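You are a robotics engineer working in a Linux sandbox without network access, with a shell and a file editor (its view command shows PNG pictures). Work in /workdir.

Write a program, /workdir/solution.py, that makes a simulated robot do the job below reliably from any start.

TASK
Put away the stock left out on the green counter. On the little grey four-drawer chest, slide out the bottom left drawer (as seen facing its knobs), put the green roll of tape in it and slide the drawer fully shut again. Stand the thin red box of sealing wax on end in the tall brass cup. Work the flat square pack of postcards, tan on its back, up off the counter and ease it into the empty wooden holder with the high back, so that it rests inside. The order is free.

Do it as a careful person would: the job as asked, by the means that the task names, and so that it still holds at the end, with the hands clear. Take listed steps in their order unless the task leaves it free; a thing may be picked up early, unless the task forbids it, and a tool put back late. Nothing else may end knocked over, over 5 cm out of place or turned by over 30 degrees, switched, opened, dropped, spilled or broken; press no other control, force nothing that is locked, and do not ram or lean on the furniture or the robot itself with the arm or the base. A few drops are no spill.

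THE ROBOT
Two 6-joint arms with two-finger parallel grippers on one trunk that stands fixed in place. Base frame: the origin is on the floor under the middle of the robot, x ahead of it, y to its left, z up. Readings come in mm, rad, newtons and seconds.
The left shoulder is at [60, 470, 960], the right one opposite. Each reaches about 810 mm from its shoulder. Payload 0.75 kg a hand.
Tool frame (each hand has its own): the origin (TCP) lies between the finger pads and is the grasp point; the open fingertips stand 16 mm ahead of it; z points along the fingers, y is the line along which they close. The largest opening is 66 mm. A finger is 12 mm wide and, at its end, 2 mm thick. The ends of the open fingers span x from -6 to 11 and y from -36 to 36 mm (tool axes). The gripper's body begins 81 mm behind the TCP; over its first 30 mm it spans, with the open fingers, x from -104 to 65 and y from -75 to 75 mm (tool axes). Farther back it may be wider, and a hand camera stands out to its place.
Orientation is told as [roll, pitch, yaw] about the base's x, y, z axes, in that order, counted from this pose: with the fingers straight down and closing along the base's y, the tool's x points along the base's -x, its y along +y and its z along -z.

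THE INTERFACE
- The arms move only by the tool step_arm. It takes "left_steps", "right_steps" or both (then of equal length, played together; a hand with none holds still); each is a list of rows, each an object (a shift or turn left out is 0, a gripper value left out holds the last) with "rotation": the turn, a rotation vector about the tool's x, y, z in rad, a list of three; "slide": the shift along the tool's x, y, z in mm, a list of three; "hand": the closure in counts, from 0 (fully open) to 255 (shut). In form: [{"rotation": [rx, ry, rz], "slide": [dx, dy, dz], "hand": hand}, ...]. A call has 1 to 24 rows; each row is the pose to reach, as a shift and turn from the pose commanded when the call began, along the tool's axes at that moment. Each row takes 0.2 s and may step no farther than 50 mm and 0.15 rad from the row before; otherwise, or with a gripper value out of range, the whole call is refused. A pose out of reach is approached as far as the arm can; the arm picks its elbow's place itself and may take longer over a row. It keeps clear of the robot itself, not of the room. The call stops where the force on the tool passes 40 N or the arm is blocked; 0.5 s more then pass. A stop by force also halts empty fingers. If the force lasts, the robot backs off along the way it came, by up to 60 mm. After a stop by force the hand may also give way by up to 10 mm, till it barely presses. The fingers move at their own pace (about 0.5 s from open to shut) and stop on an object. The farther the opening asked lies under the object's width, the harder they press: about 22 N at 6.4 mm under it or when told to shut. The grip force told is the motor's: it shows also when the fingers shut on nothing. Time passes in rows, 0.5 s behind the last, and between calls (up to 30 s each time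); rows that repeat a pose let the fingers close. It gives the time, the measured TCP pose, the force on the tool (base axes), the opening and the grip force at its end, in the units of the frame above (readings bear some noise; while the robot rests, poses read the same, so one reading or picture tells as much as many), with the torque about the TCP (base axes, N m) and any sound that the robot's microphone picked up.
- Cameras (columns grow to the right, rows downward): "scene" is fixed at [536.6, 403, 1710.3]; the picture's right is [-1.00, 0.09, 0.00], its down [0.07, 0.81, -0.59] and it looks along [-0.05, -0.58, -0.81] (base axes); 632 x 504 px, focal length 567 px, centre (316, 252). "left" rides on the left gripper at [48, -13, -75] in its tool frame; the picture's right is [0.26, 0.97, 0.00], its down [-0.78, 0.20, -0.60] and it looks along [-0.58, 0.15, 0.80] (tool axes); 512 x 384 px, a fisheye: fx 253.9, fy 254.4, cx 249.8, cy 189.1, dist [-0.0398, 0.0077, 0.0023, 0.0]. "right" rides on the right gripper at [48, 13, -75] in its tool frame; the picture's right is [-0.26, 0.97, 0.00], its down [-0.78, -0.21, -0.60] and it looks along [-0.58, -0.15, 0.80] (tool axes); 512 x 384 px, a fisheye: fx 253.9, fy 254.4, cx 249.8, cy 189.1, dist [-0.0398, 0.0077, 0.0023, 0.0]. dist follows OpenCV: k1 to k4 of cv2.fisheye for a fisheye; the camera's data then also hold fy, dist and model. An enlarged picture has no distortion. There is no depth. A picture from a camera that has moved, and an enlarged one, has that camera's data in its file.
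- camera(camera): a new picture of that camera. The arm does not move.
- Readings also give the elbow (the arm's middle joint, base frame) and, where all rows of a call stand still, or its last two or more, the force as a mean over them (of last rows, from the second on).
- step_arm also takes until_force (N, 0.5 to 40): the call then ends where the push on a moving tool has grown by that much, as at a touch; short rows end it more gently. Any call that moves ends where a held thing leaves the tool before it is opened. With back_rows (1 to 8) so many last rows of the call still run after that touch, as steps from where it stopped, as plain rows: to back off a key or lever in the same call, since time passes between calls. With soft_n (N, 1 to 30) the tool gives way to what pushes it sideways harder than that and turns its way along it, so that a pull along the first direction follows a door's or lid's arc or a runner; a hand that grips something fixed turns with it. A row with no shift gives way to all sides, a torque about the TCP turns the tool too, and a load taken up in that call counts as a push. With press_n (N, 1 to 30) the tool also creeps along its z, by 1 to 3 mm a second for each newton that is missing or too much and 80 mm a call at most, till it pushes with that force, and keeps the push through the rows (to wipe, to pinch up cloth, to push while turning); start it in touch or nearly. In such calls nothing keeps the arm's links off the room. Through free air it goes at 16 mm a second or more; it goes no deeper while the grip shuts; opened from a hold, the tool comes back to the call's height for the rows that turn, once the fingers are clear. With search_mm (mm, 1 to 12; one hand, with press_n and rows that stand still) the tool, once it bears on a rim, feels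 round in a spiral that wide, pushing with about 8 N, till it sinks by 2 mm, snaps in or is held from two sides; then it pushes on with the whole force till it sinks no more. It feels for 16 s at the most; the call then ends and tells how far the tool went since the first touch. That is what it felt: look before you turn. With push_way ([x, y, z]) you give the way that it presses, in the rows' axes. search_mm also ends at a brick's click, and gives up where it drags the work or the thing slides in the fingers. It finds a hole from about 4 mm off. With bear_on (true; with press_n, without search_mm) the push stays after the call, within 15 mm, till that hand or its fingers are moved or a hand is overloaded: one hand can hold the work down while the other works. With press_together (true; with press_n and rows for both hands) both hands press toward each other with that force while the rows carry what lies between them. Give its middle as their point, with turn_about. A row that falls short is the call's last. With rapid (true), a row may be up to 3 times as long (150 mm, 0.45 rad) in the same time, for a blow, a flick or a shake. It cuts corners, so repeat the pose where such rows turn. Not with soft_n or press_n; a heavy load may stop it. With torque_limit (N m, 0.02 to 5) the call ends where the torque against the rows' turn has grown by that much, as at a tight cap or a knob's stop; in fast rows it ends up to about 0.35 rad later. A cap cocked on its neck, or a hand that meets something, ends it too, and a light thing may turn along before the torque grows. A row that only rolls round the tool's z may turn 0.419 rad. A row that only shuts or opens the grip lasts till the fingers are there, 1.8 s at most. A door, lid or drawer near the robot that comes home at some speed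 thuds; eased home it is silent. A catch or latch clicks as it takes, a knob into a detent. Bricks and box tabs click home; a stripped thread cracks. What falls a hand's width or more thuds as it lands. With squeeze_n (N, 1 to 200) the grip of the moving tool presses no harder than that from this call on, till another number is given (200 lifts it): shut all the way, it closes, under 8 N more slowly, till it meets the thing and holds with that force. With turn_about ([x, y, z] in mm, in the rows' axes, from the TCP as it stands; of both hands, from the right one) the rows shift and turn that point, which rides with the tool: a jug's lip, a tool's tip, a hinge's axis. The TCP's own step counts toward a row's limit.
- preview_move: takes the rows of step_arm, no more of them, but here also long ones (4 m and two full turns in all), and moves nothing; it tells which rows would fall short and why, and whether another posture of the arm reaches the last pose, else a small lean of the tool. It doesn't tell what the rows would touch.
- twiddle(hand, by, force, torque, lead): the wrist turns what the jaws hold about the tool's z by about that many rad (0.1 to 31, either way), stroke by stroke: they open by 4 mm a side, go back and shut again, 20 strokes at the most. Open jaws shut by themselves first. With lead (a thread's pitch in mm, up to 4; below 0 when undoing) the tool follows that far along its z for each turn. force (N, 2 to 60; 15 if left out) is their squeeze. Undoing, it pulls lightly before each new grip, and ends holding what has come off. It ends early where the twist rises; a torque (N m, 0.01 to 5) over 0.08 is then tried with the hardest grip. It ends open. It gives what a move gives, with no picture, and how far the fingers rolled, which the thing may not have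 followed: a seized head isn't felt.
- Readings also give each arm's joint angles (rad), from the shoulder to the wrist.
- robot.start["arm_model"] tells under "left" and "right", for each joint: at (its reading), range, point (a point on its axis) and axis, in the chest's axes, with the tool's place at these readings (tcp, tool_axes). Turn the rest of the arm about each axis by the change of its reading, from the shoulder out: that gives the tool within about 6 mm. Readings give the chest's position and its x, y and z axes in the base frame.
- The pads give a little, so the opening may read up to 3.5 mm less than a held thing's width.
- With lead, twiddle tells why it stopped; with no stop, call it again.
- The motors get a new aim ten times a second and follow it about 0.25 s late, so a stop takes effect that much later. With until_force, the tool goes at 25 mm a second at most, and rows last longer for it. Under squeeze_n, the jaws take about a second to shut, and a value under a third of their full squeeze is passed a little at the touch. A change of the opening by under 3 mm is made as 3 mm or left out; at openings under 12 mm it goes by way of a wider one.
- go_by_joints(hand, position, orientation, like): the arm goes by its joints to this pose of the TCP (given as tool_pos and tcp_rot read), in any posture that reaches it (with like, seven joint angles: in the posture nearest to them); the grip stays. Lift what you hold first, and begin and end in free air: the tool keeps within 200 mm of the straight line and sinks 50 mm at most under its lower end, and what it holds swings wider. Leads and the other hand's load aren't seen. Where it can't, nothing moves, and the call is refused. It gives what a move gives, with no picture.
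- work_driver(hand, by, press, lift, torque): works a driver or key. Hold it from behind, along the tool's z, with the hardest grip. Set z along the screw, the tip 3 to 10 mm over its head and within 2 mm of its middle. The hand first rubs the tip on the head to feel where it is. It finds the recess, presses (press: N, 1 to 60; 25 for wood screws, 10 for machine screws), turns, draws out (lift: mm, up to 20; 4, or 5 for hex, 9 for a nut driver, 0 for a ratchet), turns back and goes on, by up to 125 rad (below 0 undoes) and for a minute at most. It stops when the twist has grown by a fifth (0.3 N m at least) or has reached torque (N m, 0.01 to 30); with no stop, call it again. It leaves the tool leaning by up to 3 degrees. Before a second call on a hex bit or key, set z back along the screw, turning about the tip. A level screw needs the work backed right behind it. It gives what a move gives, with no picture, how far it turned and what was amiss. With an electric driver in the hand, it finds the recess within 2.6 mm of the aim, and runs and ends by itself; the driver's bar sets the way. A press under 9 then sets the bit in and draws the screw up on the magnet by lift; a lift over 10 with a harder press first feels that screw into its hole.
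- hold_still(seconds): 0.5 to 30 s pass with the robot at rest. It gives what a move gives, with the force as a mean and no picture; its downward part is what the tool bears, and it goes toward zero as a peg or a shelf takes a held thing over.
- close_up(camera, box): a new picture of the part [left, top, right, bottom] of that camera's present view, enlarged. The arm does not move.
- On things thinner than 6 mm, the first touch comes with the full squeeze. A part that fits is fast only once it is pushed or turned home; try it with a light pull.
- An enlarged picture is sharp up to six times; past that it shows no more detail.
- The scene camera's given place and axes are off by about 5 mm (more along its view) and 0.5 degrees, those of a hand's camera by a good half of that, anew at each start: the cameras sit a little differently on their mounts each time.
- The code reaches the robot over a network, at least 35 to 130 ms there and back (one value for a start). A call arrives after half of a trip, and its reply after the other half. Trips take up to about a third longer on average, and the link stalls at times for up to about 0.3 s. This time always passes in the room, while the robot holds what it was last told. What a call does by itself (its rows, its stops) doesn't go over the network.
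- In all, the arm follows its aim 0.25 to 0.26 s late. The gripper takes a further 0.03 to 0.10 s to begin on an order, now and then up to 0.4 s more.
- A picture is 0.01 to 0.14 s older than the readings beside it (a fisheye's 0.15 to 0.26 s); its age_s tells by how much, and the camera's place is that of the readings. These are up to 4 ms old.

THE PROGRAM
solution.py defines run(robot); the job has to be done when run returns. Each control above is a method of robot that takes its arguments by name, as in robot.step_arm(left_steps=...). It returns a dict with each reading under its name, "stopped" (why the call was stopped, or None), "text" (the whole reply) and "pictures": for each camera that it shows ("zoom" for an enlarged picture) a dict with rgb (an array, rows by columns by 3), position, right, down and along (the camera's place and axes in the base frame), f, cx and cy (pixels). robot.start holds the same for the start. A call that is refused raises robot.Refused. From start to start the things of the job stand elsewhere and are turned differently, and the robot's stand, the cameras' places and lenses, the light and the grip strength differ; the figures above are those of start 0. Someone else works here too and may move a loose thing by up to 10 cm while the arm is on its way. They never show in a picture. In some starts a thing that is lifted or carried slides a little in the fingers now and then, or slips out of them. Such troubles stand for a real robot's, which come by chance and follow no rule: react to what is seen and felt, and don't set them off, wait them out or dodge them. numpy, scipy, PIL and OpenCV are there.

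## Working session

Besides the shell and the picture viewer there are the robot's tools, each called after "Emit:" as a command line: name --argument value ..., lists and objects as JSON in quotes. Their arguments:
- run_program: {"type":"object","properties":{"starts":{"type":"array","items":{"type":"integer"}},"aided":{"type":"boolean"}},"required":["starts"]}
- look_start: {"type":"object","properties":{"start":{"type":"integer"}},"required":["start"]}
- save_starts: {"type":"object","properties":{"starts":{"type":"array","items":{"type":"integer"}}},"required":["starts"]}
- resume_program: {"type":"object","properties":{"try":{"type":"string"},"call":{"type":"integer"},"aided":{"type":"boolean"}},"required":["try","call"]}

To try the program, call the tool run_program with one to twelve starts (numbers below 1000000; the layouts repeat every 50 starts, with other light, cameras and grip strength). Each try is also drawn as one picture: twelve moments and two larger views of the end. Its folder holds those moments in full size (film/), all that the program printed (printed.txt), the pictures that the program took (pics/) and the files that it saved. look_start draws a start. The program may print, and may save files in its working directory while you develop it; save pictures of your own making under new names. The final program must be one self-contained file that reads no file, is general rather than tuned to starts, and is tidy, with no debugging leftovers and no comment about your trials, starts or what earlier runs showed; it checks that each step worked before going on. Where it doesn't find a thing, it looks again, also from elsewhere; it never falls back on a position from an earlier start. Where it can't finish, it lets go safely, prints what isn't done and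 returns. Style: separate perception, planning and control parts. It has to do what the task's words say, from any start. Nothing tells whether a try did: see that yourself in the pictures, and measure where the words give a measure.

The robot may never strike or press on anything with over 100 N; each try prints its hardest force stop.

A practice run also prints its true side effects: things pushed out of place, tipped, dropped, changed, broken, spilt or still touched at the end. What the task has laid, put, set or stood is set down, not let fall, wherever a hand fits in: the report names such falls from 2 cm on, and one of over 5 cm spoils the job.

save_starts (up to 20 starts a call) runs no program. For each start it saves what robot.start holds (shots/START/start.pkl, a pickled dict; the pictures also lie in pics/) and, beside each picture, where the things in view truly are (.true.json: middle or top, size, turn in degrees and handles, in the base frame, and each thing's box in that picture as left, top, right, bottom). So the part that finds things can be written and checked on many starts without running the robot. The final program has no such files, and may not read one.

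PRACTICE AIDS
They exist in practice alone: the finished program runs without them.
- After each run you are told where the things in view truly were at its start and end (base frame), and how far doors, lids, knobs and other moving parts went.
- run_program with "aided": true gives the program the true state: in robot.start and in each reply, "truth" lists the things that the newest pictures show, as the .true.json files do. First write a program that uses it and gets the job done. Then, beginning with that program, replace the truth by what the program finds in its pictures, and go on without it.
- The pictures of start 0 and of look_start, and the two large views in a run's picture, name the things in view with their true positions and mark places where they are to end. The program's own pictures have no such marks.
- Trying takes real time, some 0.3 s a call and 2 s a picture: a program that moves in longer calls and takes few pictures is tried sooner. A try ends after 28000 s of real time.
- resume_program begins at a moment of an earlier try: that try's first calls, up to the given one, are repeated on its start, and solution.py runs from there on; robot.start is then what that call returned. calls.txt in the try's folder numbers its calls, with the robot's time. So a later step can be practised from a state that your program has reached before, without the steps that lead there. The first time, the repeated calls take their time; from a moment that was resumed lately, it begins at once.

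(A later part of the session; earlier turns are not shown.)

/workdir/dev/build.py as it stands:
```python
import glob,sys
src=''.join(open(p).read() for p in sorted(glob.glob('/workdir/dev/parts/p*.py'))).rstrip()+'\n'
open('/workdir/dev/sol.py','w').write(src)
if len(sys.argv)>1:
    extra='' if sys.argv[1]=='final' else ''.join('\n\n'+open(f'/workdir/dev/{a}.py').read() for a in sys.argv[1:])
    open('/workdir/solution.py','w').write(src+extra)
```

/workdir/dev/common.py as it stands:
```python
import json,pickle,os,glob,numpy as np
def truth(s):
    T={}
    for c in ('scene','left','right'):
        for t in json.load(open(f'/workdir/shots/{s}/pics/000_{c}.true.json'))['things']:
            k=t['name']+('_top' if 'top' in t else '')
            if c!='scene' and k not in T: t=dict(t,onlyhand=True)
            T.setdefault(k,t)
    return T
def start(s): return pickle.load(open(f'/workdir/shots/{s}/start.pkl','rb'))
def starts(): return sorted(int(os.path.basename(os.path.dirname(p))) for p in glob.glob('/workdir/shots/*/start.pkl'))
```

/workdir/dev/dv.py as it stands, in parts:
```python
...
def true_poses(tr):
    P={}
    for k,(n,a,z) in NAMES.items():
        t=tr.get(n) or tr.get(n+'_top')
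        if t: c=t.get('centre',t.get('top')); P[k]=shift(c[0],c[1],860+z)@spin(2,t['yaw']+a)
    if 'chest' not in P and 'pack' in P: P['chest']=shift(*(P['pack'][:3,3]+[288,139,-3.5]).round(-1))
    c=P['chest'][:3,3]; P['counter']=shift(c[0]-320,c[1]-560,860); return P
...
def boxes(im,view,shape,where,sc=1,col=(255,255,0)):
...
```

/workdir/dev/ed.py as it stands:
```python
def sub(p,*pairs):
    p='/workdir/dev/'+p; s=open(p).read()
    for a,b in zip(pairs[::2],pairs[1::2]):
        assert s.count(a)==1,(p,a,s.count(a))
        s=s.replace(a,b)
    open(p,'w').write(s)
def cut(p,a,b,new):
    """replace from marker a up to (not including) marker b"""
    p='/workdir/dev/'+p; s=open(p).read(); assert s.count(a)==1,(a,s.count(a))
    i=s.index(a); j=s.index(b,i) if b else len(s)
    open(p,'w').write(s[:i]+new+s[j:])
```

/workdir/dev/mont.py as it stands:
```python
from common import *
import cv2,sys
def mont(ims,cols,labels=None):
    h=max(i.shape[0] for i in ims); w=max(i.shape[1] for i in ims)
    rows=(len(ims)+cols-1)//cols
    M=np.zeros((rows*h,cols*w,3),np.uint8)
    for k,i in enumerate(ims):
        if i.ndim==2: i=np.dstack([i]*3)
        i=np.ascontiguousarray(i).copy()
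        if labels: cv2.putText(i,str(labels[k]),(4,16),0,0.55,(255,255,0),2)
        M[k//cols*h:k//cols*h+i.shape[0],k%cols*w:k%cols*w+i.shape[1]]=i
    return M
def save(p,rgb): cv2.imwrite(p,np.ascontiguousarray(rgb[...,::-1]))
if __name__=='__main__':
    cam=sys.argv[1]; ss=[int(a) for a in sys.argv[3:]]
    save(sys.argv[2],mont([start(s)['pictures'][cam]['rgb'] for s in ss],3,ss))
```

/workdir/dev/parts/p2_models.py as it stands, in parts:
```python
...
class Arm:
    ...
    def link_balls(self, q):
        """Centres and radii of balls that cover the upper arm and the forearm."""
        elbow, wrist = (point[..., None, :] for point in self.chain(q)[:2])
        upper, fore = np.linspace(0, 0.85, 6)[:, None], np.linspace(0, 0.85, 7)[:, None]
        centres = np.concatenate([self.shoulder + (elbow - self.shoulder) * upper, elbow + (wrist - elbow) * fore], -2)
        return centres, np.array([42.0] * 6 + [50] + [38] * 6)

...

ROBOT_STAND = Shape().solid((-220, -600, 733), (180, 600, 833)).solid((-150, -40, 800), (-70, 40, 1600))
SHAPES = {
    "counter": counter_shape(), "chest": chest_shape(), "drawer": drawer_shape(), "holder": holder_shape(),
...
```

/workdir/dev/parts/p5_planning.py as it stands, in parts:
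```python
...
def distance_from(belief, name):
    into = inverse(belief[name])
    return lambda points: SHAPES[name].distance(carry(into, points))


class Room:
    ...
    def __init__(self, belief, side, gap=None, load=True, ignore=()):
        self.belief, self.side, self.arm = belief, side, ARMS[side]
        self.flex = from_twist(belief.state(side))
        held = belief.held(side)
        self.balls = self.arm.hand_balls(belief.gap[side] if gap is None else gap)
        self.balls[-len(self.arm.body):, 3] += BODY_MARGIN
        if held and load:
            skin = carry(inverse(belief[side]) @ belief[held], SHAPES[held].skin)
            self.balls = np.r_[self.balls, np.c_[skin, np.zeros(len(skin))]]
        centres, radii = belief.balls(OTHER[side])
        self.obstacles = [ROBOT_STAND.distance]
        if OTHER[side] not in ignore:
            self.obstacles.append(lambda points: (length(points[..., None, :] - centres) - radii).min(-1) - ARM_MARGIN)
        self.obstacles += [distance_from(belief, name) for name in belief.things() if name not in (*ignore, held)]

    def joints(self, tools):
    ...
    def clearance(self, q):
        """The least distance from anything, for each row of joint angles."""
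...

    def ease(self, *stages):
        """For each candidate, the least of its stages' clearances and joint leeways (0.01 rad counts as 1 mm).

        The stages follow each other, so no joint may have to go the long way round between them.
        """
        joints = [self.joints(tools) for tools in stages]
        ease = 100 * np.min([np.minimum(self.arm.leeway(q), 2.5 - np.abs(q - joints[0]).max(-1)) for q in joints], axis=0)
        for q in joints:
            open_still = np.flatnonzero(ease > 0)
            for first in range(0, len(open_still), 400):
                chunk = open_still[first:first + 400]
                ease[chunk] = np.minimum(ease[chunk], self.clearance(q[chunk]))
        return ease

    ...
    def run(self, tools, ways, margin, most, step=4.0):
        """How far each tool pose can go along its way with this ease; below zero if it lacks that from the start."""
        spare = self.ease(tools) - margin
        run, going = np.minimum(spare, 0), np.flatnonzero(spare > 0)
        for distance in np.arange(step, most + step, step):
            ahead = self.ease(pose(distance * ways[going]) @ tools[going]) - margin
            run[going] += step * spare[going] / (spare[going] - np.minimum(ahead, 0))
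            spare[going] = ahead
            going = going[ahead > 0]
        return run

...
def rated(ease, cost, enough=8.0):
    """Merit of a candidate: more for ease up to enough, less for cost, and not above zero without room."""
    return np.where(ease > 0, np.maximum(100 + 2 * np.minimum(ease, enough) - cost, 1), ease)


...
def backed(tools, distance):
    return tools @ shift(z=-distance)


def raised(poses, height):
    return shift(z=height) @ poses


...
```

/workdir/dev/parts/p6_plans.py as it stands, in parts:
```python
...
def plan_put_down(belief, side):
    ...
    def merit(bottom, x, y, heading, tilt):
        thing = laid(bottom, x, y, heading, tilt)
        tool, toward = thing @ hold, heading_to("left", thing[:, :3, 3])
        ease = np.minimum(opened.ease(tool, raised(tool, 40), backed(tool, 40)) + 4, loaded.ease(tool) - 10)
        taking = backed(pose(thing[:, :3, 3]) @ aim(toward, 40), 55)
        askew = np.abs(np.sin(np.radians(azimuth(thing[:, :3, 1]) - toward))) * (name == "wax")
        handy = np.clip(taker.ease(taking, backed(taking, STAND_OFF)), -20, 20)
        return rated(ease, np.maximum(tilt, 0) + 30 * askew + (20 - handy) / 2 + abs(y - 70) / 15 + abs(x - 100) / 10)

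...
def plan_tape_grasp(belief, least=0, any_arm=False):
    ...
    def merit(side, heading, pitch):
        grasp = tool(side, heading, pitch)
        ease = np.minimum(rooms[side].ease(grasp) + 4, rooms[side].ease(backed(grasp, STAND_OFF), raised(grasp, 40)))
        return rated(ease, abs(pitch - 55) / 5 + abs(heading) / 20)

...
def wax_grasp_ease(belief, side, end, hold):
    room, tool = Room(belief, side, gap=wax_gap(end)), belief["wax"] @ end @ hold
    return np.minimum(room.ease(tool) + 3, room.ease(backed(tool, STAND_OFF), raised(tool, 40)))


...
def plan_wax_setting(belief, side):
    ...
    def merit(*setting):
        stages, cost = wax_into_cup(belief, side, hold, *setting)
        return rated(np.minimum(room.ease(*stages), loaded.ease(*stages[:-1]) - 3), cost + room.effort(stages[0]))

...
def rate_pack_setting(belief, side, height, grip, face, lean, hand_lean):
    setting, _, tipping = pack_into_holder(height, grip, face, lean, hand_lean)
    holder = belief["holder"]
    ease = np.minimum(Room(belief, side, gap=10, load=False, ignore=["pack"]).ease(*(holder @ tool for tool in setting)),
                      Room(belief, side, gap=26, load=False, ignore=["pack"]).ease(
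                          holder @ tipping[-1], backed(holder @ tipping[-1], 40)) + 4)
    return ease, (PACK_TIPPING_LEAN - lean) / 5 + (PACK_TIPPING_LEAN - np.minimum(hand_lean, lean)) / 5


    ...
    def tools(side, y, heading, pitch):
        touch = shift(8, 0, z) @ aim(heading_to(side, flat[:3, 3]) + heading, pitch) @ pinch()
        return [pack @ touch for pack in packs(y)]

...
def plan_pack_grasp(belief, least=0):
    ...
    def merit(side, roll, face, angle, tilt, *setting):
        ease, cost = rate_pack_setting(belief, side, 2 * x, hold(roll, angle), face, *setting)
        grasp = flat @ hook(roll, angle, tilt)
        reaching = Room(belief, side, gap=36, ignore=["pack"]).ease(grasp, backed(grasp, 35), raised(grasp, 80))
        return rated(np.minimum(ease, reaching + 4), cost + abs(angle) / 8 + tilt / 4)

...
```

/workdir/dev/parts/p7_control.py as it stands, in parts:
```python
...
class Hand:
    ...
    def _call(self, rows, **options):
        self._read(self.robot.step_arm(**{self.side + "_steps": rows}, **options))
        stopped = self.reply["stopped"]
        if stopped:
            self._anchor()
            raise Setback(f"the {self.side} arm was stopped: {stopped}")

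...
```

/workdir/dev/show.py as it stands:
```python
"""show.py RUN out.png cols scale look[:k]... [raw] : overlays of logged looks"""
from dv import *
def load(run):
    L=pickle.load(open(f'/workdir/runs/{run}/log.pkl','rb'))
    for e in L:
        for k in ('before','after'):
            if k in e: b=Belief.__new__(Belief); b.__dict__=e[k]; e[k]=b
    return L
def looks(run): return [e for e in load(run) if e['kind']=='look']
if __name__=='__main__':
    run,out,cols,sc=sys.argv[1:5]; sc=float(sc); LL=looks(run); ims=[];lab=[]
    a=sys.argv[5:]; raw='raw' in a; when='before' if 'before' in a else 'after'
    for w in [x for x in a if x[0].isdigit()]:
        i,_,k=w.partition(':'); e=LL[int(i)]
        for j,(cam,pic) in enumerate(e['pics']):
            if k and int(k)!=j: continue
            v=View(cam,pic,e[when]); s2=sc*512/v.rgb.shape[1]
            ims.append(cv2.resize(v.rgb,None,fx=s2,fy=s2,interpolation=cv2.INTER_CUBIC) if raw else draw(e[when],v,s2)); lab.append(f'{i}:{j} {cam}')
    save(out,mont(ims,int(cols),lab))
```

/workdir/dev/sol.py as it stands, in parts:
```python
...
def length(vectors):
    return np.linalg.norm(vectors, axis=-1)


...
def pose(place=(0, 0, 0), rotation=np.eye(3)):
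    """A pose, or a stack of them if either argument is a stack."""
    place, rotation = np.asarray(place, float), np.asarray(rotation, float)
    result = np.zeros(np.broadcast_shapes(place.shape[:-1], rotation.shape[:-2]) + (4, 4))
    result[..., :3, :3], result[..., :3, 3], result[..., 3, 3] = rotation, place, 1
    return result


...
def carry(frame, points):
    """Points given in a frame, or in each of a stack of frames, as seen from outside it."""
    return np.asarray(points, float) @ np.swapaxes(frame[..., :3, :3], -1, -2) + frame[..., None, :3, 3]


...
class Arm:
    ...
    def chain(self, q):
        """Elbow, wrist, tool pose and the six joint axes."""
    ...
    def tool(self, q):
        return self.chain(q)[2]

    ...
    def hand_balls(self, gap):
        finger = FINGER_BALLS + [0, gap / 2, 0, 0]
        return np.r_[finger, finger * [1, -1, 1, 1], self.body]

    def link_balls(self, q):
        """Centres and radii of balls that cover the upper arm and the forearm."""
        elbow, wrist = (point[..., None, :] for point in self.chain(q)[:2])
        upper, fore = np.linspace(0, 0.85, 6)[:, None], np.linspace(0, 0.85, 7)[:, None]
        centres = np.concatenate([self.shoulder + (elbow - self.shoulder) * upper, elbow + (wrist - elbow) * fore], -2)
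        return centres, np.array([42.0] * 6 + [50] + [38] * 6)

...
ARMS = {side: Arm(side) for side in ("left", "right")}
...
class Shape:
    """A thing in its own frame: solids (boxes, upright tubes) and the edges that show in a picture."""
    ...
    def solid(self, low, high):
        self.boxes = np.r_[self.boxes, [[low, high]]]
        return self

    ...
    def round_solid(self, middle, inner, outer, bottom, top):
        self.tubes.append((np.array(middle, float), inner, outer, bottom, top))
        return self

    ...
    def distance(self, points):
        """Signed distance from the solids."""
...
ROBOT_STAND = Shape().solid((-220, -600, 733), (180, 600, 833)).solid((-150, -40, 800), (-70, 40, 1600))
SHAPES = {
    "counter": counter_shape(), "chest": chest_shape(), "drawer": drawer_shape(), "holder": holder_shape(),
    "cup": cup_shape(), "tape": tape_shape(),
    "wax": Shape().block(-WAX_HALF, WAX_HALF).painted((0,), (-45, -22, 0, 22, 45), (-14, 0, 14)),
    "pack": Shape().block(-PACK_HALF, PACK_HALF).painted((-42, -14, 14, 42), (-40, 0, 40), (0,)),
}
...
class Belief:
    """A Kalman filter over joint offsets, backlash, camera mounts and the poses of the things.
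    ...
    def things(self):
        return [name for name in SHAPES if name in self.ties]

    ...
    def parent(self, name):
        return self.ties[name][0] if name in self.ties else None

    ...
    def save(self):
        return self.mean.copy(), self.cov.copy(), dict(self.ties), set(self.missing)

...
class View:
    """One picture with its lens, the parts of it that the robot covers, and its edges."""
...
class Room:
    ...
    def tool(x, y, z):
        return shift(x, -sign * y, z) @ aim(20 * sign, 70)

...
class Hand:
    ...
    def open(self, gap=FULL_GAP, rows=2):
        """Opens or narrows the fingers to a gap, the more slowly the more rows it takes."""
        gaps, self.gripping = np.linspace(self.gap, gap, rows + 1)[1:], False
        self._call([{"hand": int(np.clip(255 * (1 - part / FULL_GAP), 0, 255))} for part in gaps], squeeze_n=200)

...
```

```bash
cd /workdir/dev; cat > /tmp/a.py <<'E'
from dv import *
import re
O=pickle.load(open('/workdir/runs/014_start8/probe.pkl','rb'))
def info(side,q):
    arm=ARMS[side]; T=arm.tool(q); hb=arm.hand_balls(66); c=carry(T,hb[:,:3]); lc,lr=arm.link_balls(q)
    return dict(q=q,tab_f=(ROBOT_STAND.distance(c[:66])-hb[:66,3]).min().round(),tab_b=(ROBOT_STAND.distance(c[66:])-hb[66:,3]).min().round(),tab_l=(ROBOT_STAND.distance(lc[6:])-lr[6:]).min().round(),
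       base=(length((c-arm.shoulder)[:,:2])-hb[:,3]).min().round(),wr=length((arm.chain(q)[1]-arm.shoulder)).round(),tcp=T[:3,3].round())
ok=[]
import collections
C=collections.Counter()
for side,path,r in O:
    m=re.search(r'\(row (\d+): ([^;]*);',r['text'])
    k=int(m[1])-1 if m else 24
    C[m[2] if m else r['text'][:40]]+=1
    ok+= [(side,q) for q in path[:k]]
    if m and 'body' in m[2]: print(side[0],k,*info(side,path[k]).values())
print(C)
I=[info(*o) for o in ok]
for k in ('tab_f','tab_b','tab_l','base','wr'): print(k,np.sort([i[k] for i in I])[:25])
print(np.sort([i['q'][2] for i in I])[-25:])
E
./py /tmp/a.py | cut -c1-200
```

```text
l 21 [ 0.05 -0.27  2.55 -0.36  1.37 -0.02] 49.0 113.0 232.0 96.0 232.0 [178. 406. 905.]
l 13 [-1.24  0.48  2.35  0.79  1.68  0.1 ] 27.0 -15.0 85.0 141.0 287.0 [240. 381. 890.]
l 19 [-1.09 -0.56  2.77  0.79  1.77 -0.6 ] 104.0 115.0 222.0 34.0 169.0 [191. 518. 979.]
l 22 [ 0.28 -0.44  3.    1.68  0.96  2.06] 48.0 55.0 173.0 50.0 103.0 [180. 673. 921.]
l 20 [-0.84 -0.71  2.76  0.46  1.28 -0.48] 46.0 113.0 238.0 42.0 173.0 [182. 461. 909.]
l 20 [-0.24 -0.9   2.96  1.42  0.96  2.08] 113.0 102.0 203.0 25.0 115.0 [251. 590. 979.]
l 23 [-1.   -0.21  3.03  2.28  1.07 -0.42] 67.0 28.0 153.0 48.0 93.0 [296. 351. 925.]
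l 23 [-1.01 -0.28  3.03  2.19  0.9  -0.81] 43.0 41.0 158.0 47.0 94.0 [285. 350. 907.]
l 19 [-0.75  0.48  2.48  0.62  1.61 -2.35] 43.0 3.0 88.0 91.0 253.0 [201. 498. 881.]
l 21 [-1.14  0.28  2.6   0.69  1.9  -0.92] 57.0 47.0 114.0 85.0 219.0 [195. 465. 966.]
l 15 [-1.26 -0.02  2.74  1.06  1.82  1.4 ] 94.0 83.0 158.0 46.0 179.0 [242. 455. 994.]
r 18 [-0.15 -0.74  2.92  0.23  0.52 -2.6 ] 33.0 79.0 205.0 46.0 126.0 [ 236. -473.  872.]
r 14 [ 0.58  0.31  2.59 -0.93  1.99 -0.77] 112.0 28.0 120.0 97.0 223.0 [ 221. -540.  988.]
r 22 [-0.15 -0.91  3.03 -1.95  1.1  -0.78] 170.0 93.0 187.0 14.0 93.0 [ 200. -659. 1045.]
r 18 [ 1.22  0.66  2.31 -1.1   1.68 -0.03] 18.0 -10.0 39.0 172.0 298.0 [ 292. -352.  871.]
r 22 [ 0.17  0.35  3.    2.78  2.02 -2.16] 118.0 53.0 101.0 56.0 103.0 [ 326. -361.  978.]
r 19 [ 1.18  0.67  2.82 -1.85  1.77  0.5 ] 52.0 -3.0 47.0 88.0 155.0 [ 308. -362.  894.]
Counter({'every row is in reach': 228, 'joint 6 at its end (1 is at the shoulder)': 31, 'joint 4 at its end (1 is at the shoulder)': 27, "the arm would meet the robot's body": 17, "the arm can't take 
tab_f [19. 21. 23. 25. 26. 26. 27. 28. 28. 31. 31. 32. 32. 33. 34. 34. 35. 36. 37. 37. 38. 39. 39. 40. 40.]
tab_b [-4. -4. -3. -3. -2. -2. -1.  2.  3.  4.  5.  6.  9.  9.  9. 11. 11. 11. 11. 12. 12. 14. 14. 14. 15.]
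tab_l [44. 44. 44. 45. 45. 48. 51. 53. 56. 57. 59. 59. 60. 61. 61. 62. 63. 64. 64. 65. 65. 67. 68. 68. 68.]
base [ 7.  9. 13. 13. 15. 16. 17. 17. 19. 19. 20. 21. 22. 22. 22. 23. 23. 24. 24. 26. 26. 27. 27. 27. 27.]
wr [ 87.  89.  93.  93.  96.  96.  96.  96.  96.  97.  99. 100. 100. 101. 102. 102. 102. 103. 103. 104. 105. 105. 105. 106. 106.]
[2.99 2.99 2.99 2.99 2.99 2.99 3.   3.   3.   3.   3.   3.   3.01 3.01 3.01 3.02 3.02 3.02 3.02 3.02 3.02 3.03 3.03 3.04 3.05]
```

```bash
cd /workdir/dev; cat > /tmp/a.py <<'E'
from dv import *
import re
O=pickle.load(open('/workdir/runs/014_start8/probe.pkl','rb'))
def seg(c,a,b):
    t=np.clip((c-a)@(b-a)/((b-a)@(b-a)),0,1); return length(c-a-t[:,None]*(b-a))
def info(side,q):
    arm=ARMS[side]; T=arm.tool(q); hb=arm.hand_balls(66); c=carry(T,hb[:,:3]); lc,lr=arm.link_balls(q); el=arm.chain(q)[0]
    t=ROBOT_STAND.distance(c)-hb[:,3]; ba=seg(c,arm.shoulder,arm.shoulder-127*Z)-hb[:,3]; up=seg(c,arm.shoulder,el)-hb[:,3]
    return np.array([t.min(),t.argmin(),ba.min(),ba.argmin(),up[:-2].min(),up[:-2].argmin()]).round().astype(int)
ok=[]
for side,path,r in O:
    m=re.search(r'\(row (\d+): ([^;]*);',r['text'])
    k=int(m[1])-1 if m else 24
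    if m and 'body' not in m[2]: k=min(k,3)
    ok+= [(side,q) for q in path[:k]]
    if m and 'body' in m[2]: print(side[0],k,path[k],info(side,path[k-1]),info(side,path[k]))
for s,q in [('left',[-0.76,-0.58,2.92,-2.22,0.28,-0.78]),('right',[ 0.5,0.43,2.89,2.48,1.76,-1.46]),('right',[ 1.4,-0.17,2.62,-0.49,1.32,0.82])]: print(info(s,np.array(q)))
I=np.array([info(*o) for o in ok])
for k in (0,2,4): j=np.argsort(I[:,k])[:25]; print(I[j,k],I[j,k+1])
E
./py /tmp/a.py | cut -c1-260
```

```text
l 21 [ 0.05 -0.27  2.55 -0.36  1.37 -0.02] [ 52   0 102  26 105  26] [ 49   0  96  26 100  26]
l 13 [-1.24  0.48  2.35  0.79  1.68  0.1 ] [ -2  72 156  59 159  73] [-15  72 141  59 147  59]
l 19 [-1.09 -0.56  2.77  0.79  1.77 -0.6 ] [109  57  67  73  54  73] [104  57  61  73  47  73]
l 22 [ 0.28 -0.44  3.    1.68  0.96  2.06] [51 24 68 76 86 72] [48 24 61 76 85 72]
l 20 [-0.84 -0.71  2.76  0.46  1.28 -0.48] [53 35 55 73 55 73] [46 33 46 73 46 73]
l 20 [-0.24 -0.9   2.96  1.42  0.96  2.08] [106  72  66  72  66  72] [102  72  66  72  66  72]
l 23 [-1.   -0.21  3.03  2.28  1.07 -0.42] [ 29  72  53  76 112  74] [ 28  72  51  76 110  74]
l 23 [-1.01 -0.28  3.03  2.19  0.9  -0.81] [ 43  66  54  76 109  74] [ 41  66  51  76 106  74]
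l 19 [-0.75  0.48  2.48  0.62  1.61 -2.35] [  9  73  99  26 109  26] [  3  73  91  26 102  26]
l 21 [-1.14  0.28  2.6   0.69  1.9  -0.92] [46 66 89 59 79 73] [47 66 85 59 73 73]
l 15 [-1.26 -0.02  2.74  1.06  1.82  1.4 ] [77 72 68 72 69 72] [83 72 46 72 47 72]
r 18 [-0.15 -0.74  2.92  0.23  0.52 -2.6 ] [44 15 78 72 78 72] [33 15 64 72 65 72]
r 14 [ 0.58  0.31  2.59 -0.93  1.99 -0.77] [ 30  72 113  27  89  70] [28 72 97 72 77 70]
r 22 [-0.15 -0.91  3.03 -1.95  1.1  -0.78] [ 97  72  57  76 105  74] [ 93  72  51  76 100  74]
r 18 [ 1.22  0.66  2.31 -1.1   1.68 -0.03] [ -4  76 180  70 179  73] [-10  76 172  70 176  73]
r 22 [ 0.17  0.35  3.    2.78  2.02 -2.16] [ 52  76  62  76 113  70] [ 53  76  56  76 111  70]
r 19 [ 1.18  0.67  2.82 -1.85  1.77  0.5 ] [ -2  76 100  76 140  73] [ -3  72  88  76 136  74]
[ 50  72  84  76 107  72]
[ 12  66  84  76 143  74]
[20  0 91 73 92 73]
[-4 -4 -3 -3 -2 -2 -1  3  4  6  9  9 11 11 11 11 12 12 14 14 15 15 15 16 17] [76 76 76 76 72 76 76 76 76 70 70 73 76 70 76 76 70 72 70 76 70 76 76 73 76]
[45 47 51 51 53 54 54 54 54 55 55 57 58 58 58 60 60 60 61 61 61 61 62 63 63] [76 76 76 76 76 76 76 76 76 73 76 76 76 76 76 76 76 76 76 76 76 76 76 76 76]
[54 55 62 63 65 66 67 69 69 69 69 71 73 74 74 75 75 77 78 78 78 79 79 79 79] [73 73 73 70 70 72 73 72 72 72 70 72 73 74 72 70 72 74 66 72 72 73 70 66 73]
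```

```bash
cd /workdir/dev; cat > /tmp/a.py <<'E'
from dv import *
import re
O=pickle.load(open('/workdir/runs/014_start8/probe.pkl','rb'))
ok=[];bad=[]
for side,path,r in O:
    m=re.search(r'\(row (\d+): ([^;]*);',r['text'])
    k=int(m[1])-1 if m else 24
    if m and 'body' not in m[2]: k=min(k,3)
    ok+= [(side,q) for q in path[:k]]
    if m and 'body' in m[2]: bad.append((side,path[k]))
bad+=[(s,np.array(q)) for s,q in [('left',[-0.76,-0.58,2.92,-2.22,0.28,-0.78]),('right',[ 0.5,0.43,2.89,2.48,1.76,-1.46]),('right',[ 1.4,-0.17,2.62,-0.49,1.32,0.82])]]
def cl(S,side,q):
    arm=ARMS[side]; hb=arm.hand_balls(66); hb[66:,3]+=8; c=carry(arm.tool(q),hb[:,:3]); return (S.distance(c)-hb[:,3]).min()
for R,top in ((100,912),(105,912),(110,925)):
    S=Shape().solid((-220, -600, 733), (180, 600, 833))
    for a in ARMS.values(): S.round_solid(a.shoulder[:2],0,R,833,top)
    print(R,top,np.array([cl(S,*b) for b in bad]).round()); print(np.sort([cl(S,*b) for b in ok])[:100:4].round())
E
./py /tmp/a.py | cut -c1-260
```

```text
100 912 [ -1. -23.  25.   6.  -8.  15.  19.  10.  -9.  -8.  -4. -11. -11.  20. -18. -34. -20.  -8. -24.  16.]
[-35. -21. -17. -14. -12. -10.  -9.  -8.  -6.  -4.  -2.  -1.   1.   2.   3.   5.   6.   6.   7.   8.   9.  10.  11.  12.  13.]
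105 912 [ -6. -23.  25.   4. -11.  15.  17.   5. -14. -13.  -4. -15. -16.  17. -18. -34. -25. -13. -29.  11.]
[-35. -22. -19. -18. -14. -12. -10.  -8.  -7.  -6.  -5.  -3.  -2.   0.   3.   3.   4.   4.   5.   6.   6.   7.   8.   8.   9.]
110 925 [-11. -23.  12. -10. -18.   2.   5.  -0. -19. -18. -17. -21. -21.   4. -18. -47. -30. -18. -34.   2.]
[-48. -35. -31. -27. -25. -21. -20. -18. -15. -14. -12. -11. -10. -10.  -8.  -8.  -6.  -5.  -4.  -2.  -2.  -1.  -0.   1.   1.]
```

```bash
cd /workdir/dev; cat > /tmp/e.py <<'E'
from ed import *
sub('parts/p2_models.py',
'upper, fore = np.linspace(0, 0.85, 6)[:, None]','upper, fore = np.linspace(0.5, 0.85, 3)[:, None]',
'np.array([42.0] * 6 + [50]','np.array([42.0] * 3 + [50]',
'''ROBOT_STAND = Shape().solid((-220, -600, 733), (180, 600, 833)).solid((-150, -40, 800), (-70, 40, 1600))
''','''def stand_shape():
    """In the base frame: the robot's table, its mast and the feet of its arms."""
    shape = Shape().solid((-220, -600, 733), (180, 600, 833)).solid((-150, -40, 800), (-70, 40, 1600))
    for arm in ARMS.values():
        shape.round_solid(arm.shoulder[:2], 0, 110, 800, 925)
    return shape


ROBOT_STAND = stand_shape()
''')
sub('parts/p5_planning.py',
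'''        self.obstacles += [distance_from(belief, name) for name in belief.things() if name not in (*ignore, held)]''',
'''        self.obstacles += [distance_from(belief, name) for name in belief.things()
                           if name not in (*ignore, held) and belief.parent(name) not in ignore]''',
'''    def ease(self, *stages):
        """For each candidate, the least of its stages' clearances and joint leeways (0.01 rad counts as 1 mm).
''','''    def ease(self, *stages, margin=0):
        """For each candidate, the least of its stages' clearances over the margin and joint leeways (0.01 rad = 1 mm).
''',
'ease[chunk] = np.minimum(ease[chunk], self.clearance(q[chunk]))','ease[chunk] = np.minimum(ease[chunk], self.clearance(q[chunk]) - margin)',
'spare = self.ease(tools) - margin','spare = self.ease(tools, margin=margin)',
'ahead = self.ease(pose(distance * ways[going]) @ tools[going]) - margin','ahead = self.ease(pose(distance * ways[going]) @ tools[going], margin=margin)')
sub('parts/p6_plans.py',
'opened.ease(tool, raised(tool, 40), backed(tool, 40)) + 4, loaded.ease(tool) - 10','opened.ease(tool, raised(tool, 40), backed(tool, 40), margin=-4), loaded.ease(tool, margin=10)',
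'rooms[side].ease(grasp) + 4,','rooms[side].ease(grasp, margin=-4),',
'room.ease(tool) + 3,','room.ease(tool, margin=-3),',
'loaded.ease(*stages[:-1]) - 3)','loaded.ease(*stages[:-1], margin=3))',
'backed(holder @ tipping[-1], 40)) + 4)','backed(holder @ tipping[-1], 40), margin=-4))',
'raised(grasp, 80))\n        return rated(np.minimum(ease, reaching + 4)','raised(grasp, 80), margin=-4)\n        return rated(np.minimum(ease, reaching)')
sub('parts/p7_control.py',
'''        stopped = self.reply["stopped"]
        if stopped:''','''        stopped = self.reply["stopped"] or "out of reach" in self.reply["text"] and "out of reach"
        if stopped:''')
E
./py /tmp/e.py; python3 build.py; grep -n "holder" ../runs/013_start5/out.txt | cut -c1-140 | tail -32
```

```text
186:== look_closely holder  (call 150)
189:look 52 call 153 take_in ['right', 'scene'] 1.6s {'holder': 0.0} {'holder'} ch[2,-3,1] pa[0,-2,1] wa[3,-1,1] cu[4,0,1] ta[2,-3,1]
190:== look_closely holder  (call 153)
193:look 53 call 156 take_in ['right', 'scene'] 1.9s {'holder': 0.23}  ch[2,-3,1] ho[1,-3,0] pa[0,-2,1] wa[3,-1,1] cu[4,0,1] ta[2,-3,1]
194:== look_closely holder  (call 156)
197:look 54 call 159 take_in ['right', 'scene'] 1.5s {'holder': 0.17}  ch[2,-3,1] ho[1,-3,0] pa[0,-2,1] wa[3,-2,1] cu[4,0,1] ta[1,-3,1]
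198:== look_closely holder  (call 159)
203:look 55 call 164 take_in ['left', 'scene'] 1.6s {'holder': 0.23}  ch[2,-3,1] ho[-2,-4,0] pa[0,-2,1] wa[3,-2,1] cu[4,0,1] ta[1,-3,1]
204:== look_closely holder  (call 164)
209:look 56 call 169 take_in ['right', 'scene'] 1.6s {'holder': 0.16}  ch[2,-3,1] ho[-1,-4,0] pa[0,-2,1] wa[3,-2,1] cu[4,0,1] ta[1,-3,1]
210:== look_closely holder  (call 169)
215:look 57 call 174 take_in ['left', 'scene'] 0.5s {'holder': 0.0} {'holder'} ch[2,-3,1] pa[0,-2,1] wa[3,-2,1] cu[4,0,1] ta[1,-3,1]
216:== look_closely holder  (call 174)
221:look 58 call 179 take_in ['right', 'scene'] 0.3s {'holder': 0.04} {'holder'} ch[2,-3,1] pa[0,-2,1] wa[3,-2,1] cu[4,0,1] ta[1,-3,1]
222:== look_closely holder  (call 179)
225:look 59 call 182 take_in ['right', 'scene'] 0.8s {'holder': 0.13}  ch[2,-3,1] ho[0,-3,0] pa[0,-2,1] wa[3,-2,1] cu[4,0,1] ta[2,-3,1]
226:== look_closely holder  (call 182)
229:look 60 call 185 take_in ['right', 'scene'] 2.1s {'holder': 0.18}  ch[2,-3,1] ho[0,-3,0] pa[0,-2,1] wa[3,-2,1] cu[4,0,1] ta[2,-3,1]
230:== look_closely holder  (call 185)
235:look 61 call 190 take_in ['left', 'scene'] 1.4s {'holder': 0.16}  ch[2,-3,1] ho[-15,6,0] pa[0,-2,1] wa[3,-1,1] cu[4,1,1] ta[1,-2,1]
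236:== look_closely holder  (call 190)
241:look 62 call 195 take_in ['right', 'scene'] 2.1s {'holder': 0.27}  ch[2,-3,1] ho[1,-4,0] pa[0,-2,1] wa[3,-1,1] cu[3,1,1] ta[1,-3,1]
249:look 63 call 202 take_in ['right', 'scene'] 0.3s {'holder': 0.38}  ch[2,-3,1] ho[1,-3,0] pa[0,-2,1] wa[3,-1,1] cu[3,1,1] ta[1,-3,1]
262:look 66 call 214 take_in ['right', 'scene'] 0.5s {'holder': 0.36}  ch[2,-3,1] ho[2,-4,0] pa[0,-1,0] wa[3,-1,1] cu[3,1,1] ta[1,-3,1]
264:== lower right holder  (call 214)
265:PLAN stand the pack in the holder: 116 [-90, 12, 12] 0.6s
267:look 68 call 218 take_in ['right', 'scene'] 0.2s {'holder': 0.18}  ch[2,-3,1] ho[1,-4,0] pa[0,-4,-1] wa[3,-1,1] cu[3,1,1] ta[1,-3,1]
269:PLAN stand the pack in the holder: 116 [-90, 12, 12] 0.6s
271:look 70 call 221 take_in ['right', 'scene'] 0.3s {'chest': -0.02, 'holder': -0.02}  ch[2,-3,1] ho[1,-4,0] pa[-1,-3,-1] wa[3,-1,1] cu[3,1
274:look 72 call 224 take_in ['right', 'scene'] 0.2s {'holder': 0.19}  ch[2,-3,1] ho[1,-4,0] pa[0,-4,-1] wa[3,-1,1] cu[3,1,1] ta[1,-3,1]
277:PLAN stand the pack in the holder: 116 [-90, 12, 12] 0.6s
282:look 74 call 230 take_in ['right', 'scene'] 3.0s {'holder': 0.05, 'pack': 0.34}  ch[2,-3,1] ho[1,-4,0] pa[1,-5,1] wa[3,-1,1] cu[3,1,1] t
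```

```bash
cd /workdir/dev; ./py show.py 013_start5 /tmp/a.png 4 0.9 52 53 54 62; ./py show.py 013_start5 /tmp/b.png 2 1.6 54 raw
```

```text
(no output)
```

View /tmp/a.png

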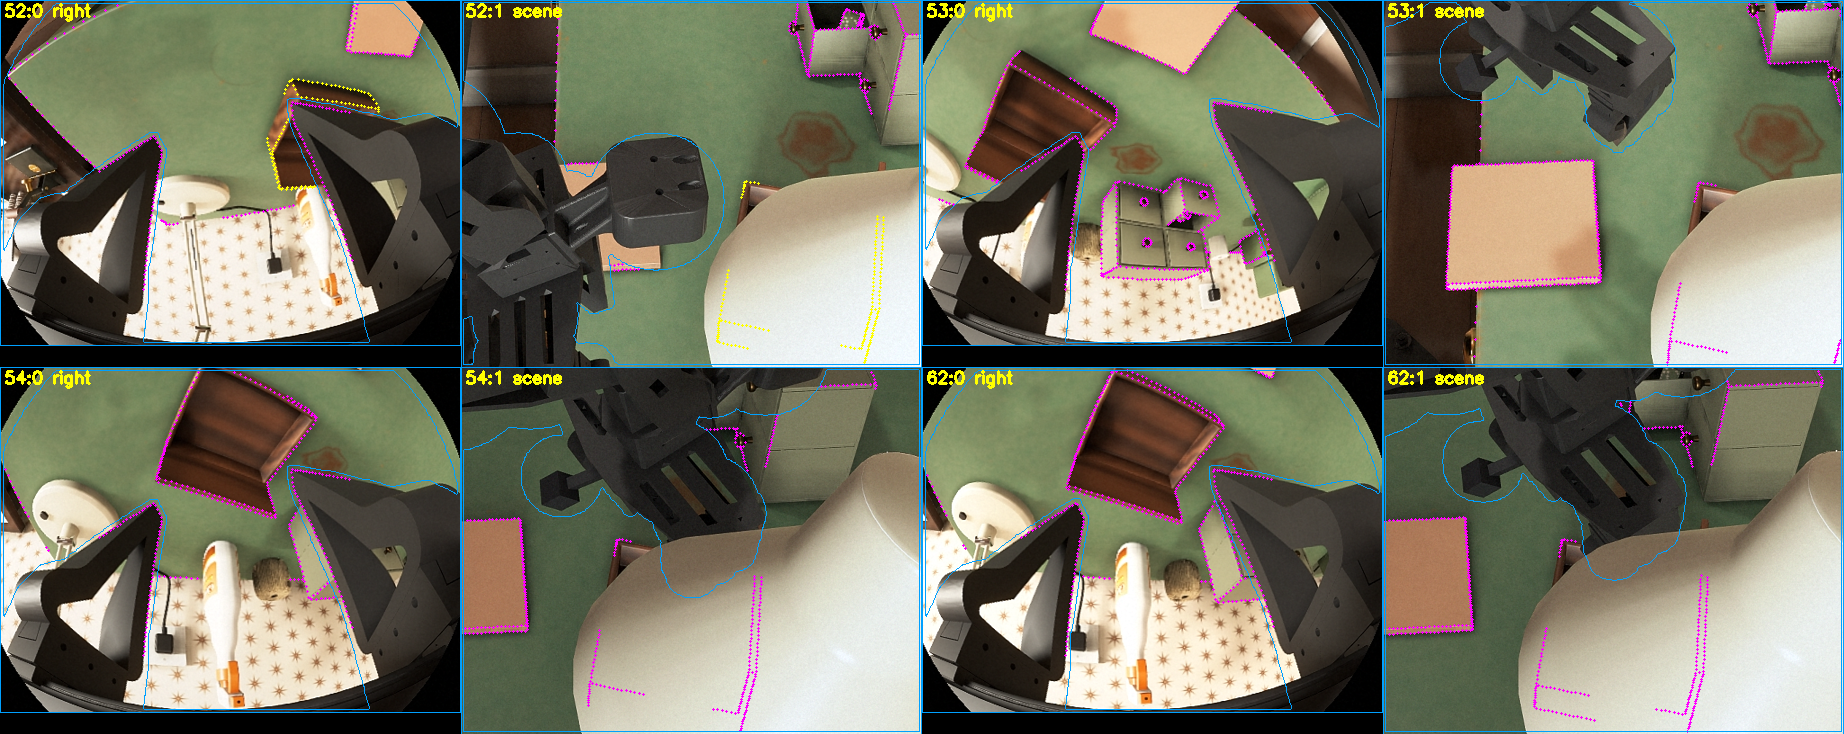

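```bash
cd /workdir/dev; cat > /tmp/a.py <<'E'
from dv import *
ims=[]
for s in (5,7,17,22,43,0,1,2):
    b=Belief(start(s)); P=true_poses(truth(s)); v=View('scene',start(s)['pictures']['scene'],b)
    im=cv2.resize(v.rgb,None,fx=.75,fy=.75); boxes(im,v,SHAPES['counter'],P['counter'],.75,(255,0,255)); ims.append(im); print(s,v.pose[:3,3]-P['counter'][:3,3])
save('/tmp/a.png',mont(ims,4,list('abcdefgh')))
E
./py /tmp/a.py
```

```text
5 [ 52.6 -71.4 691.6]
7 [-13.5 -66.8 764.8]
17 [192.7 -49.6 706.1]
22 [113.8 -40.  717.6]
43 [-225.  1185.9 1136.4]
0 [ 206.6 1033.   850.3]
1 [ 225.9 -169.3 1096.1]
2 [ 354.8 1036.   921.4]
```

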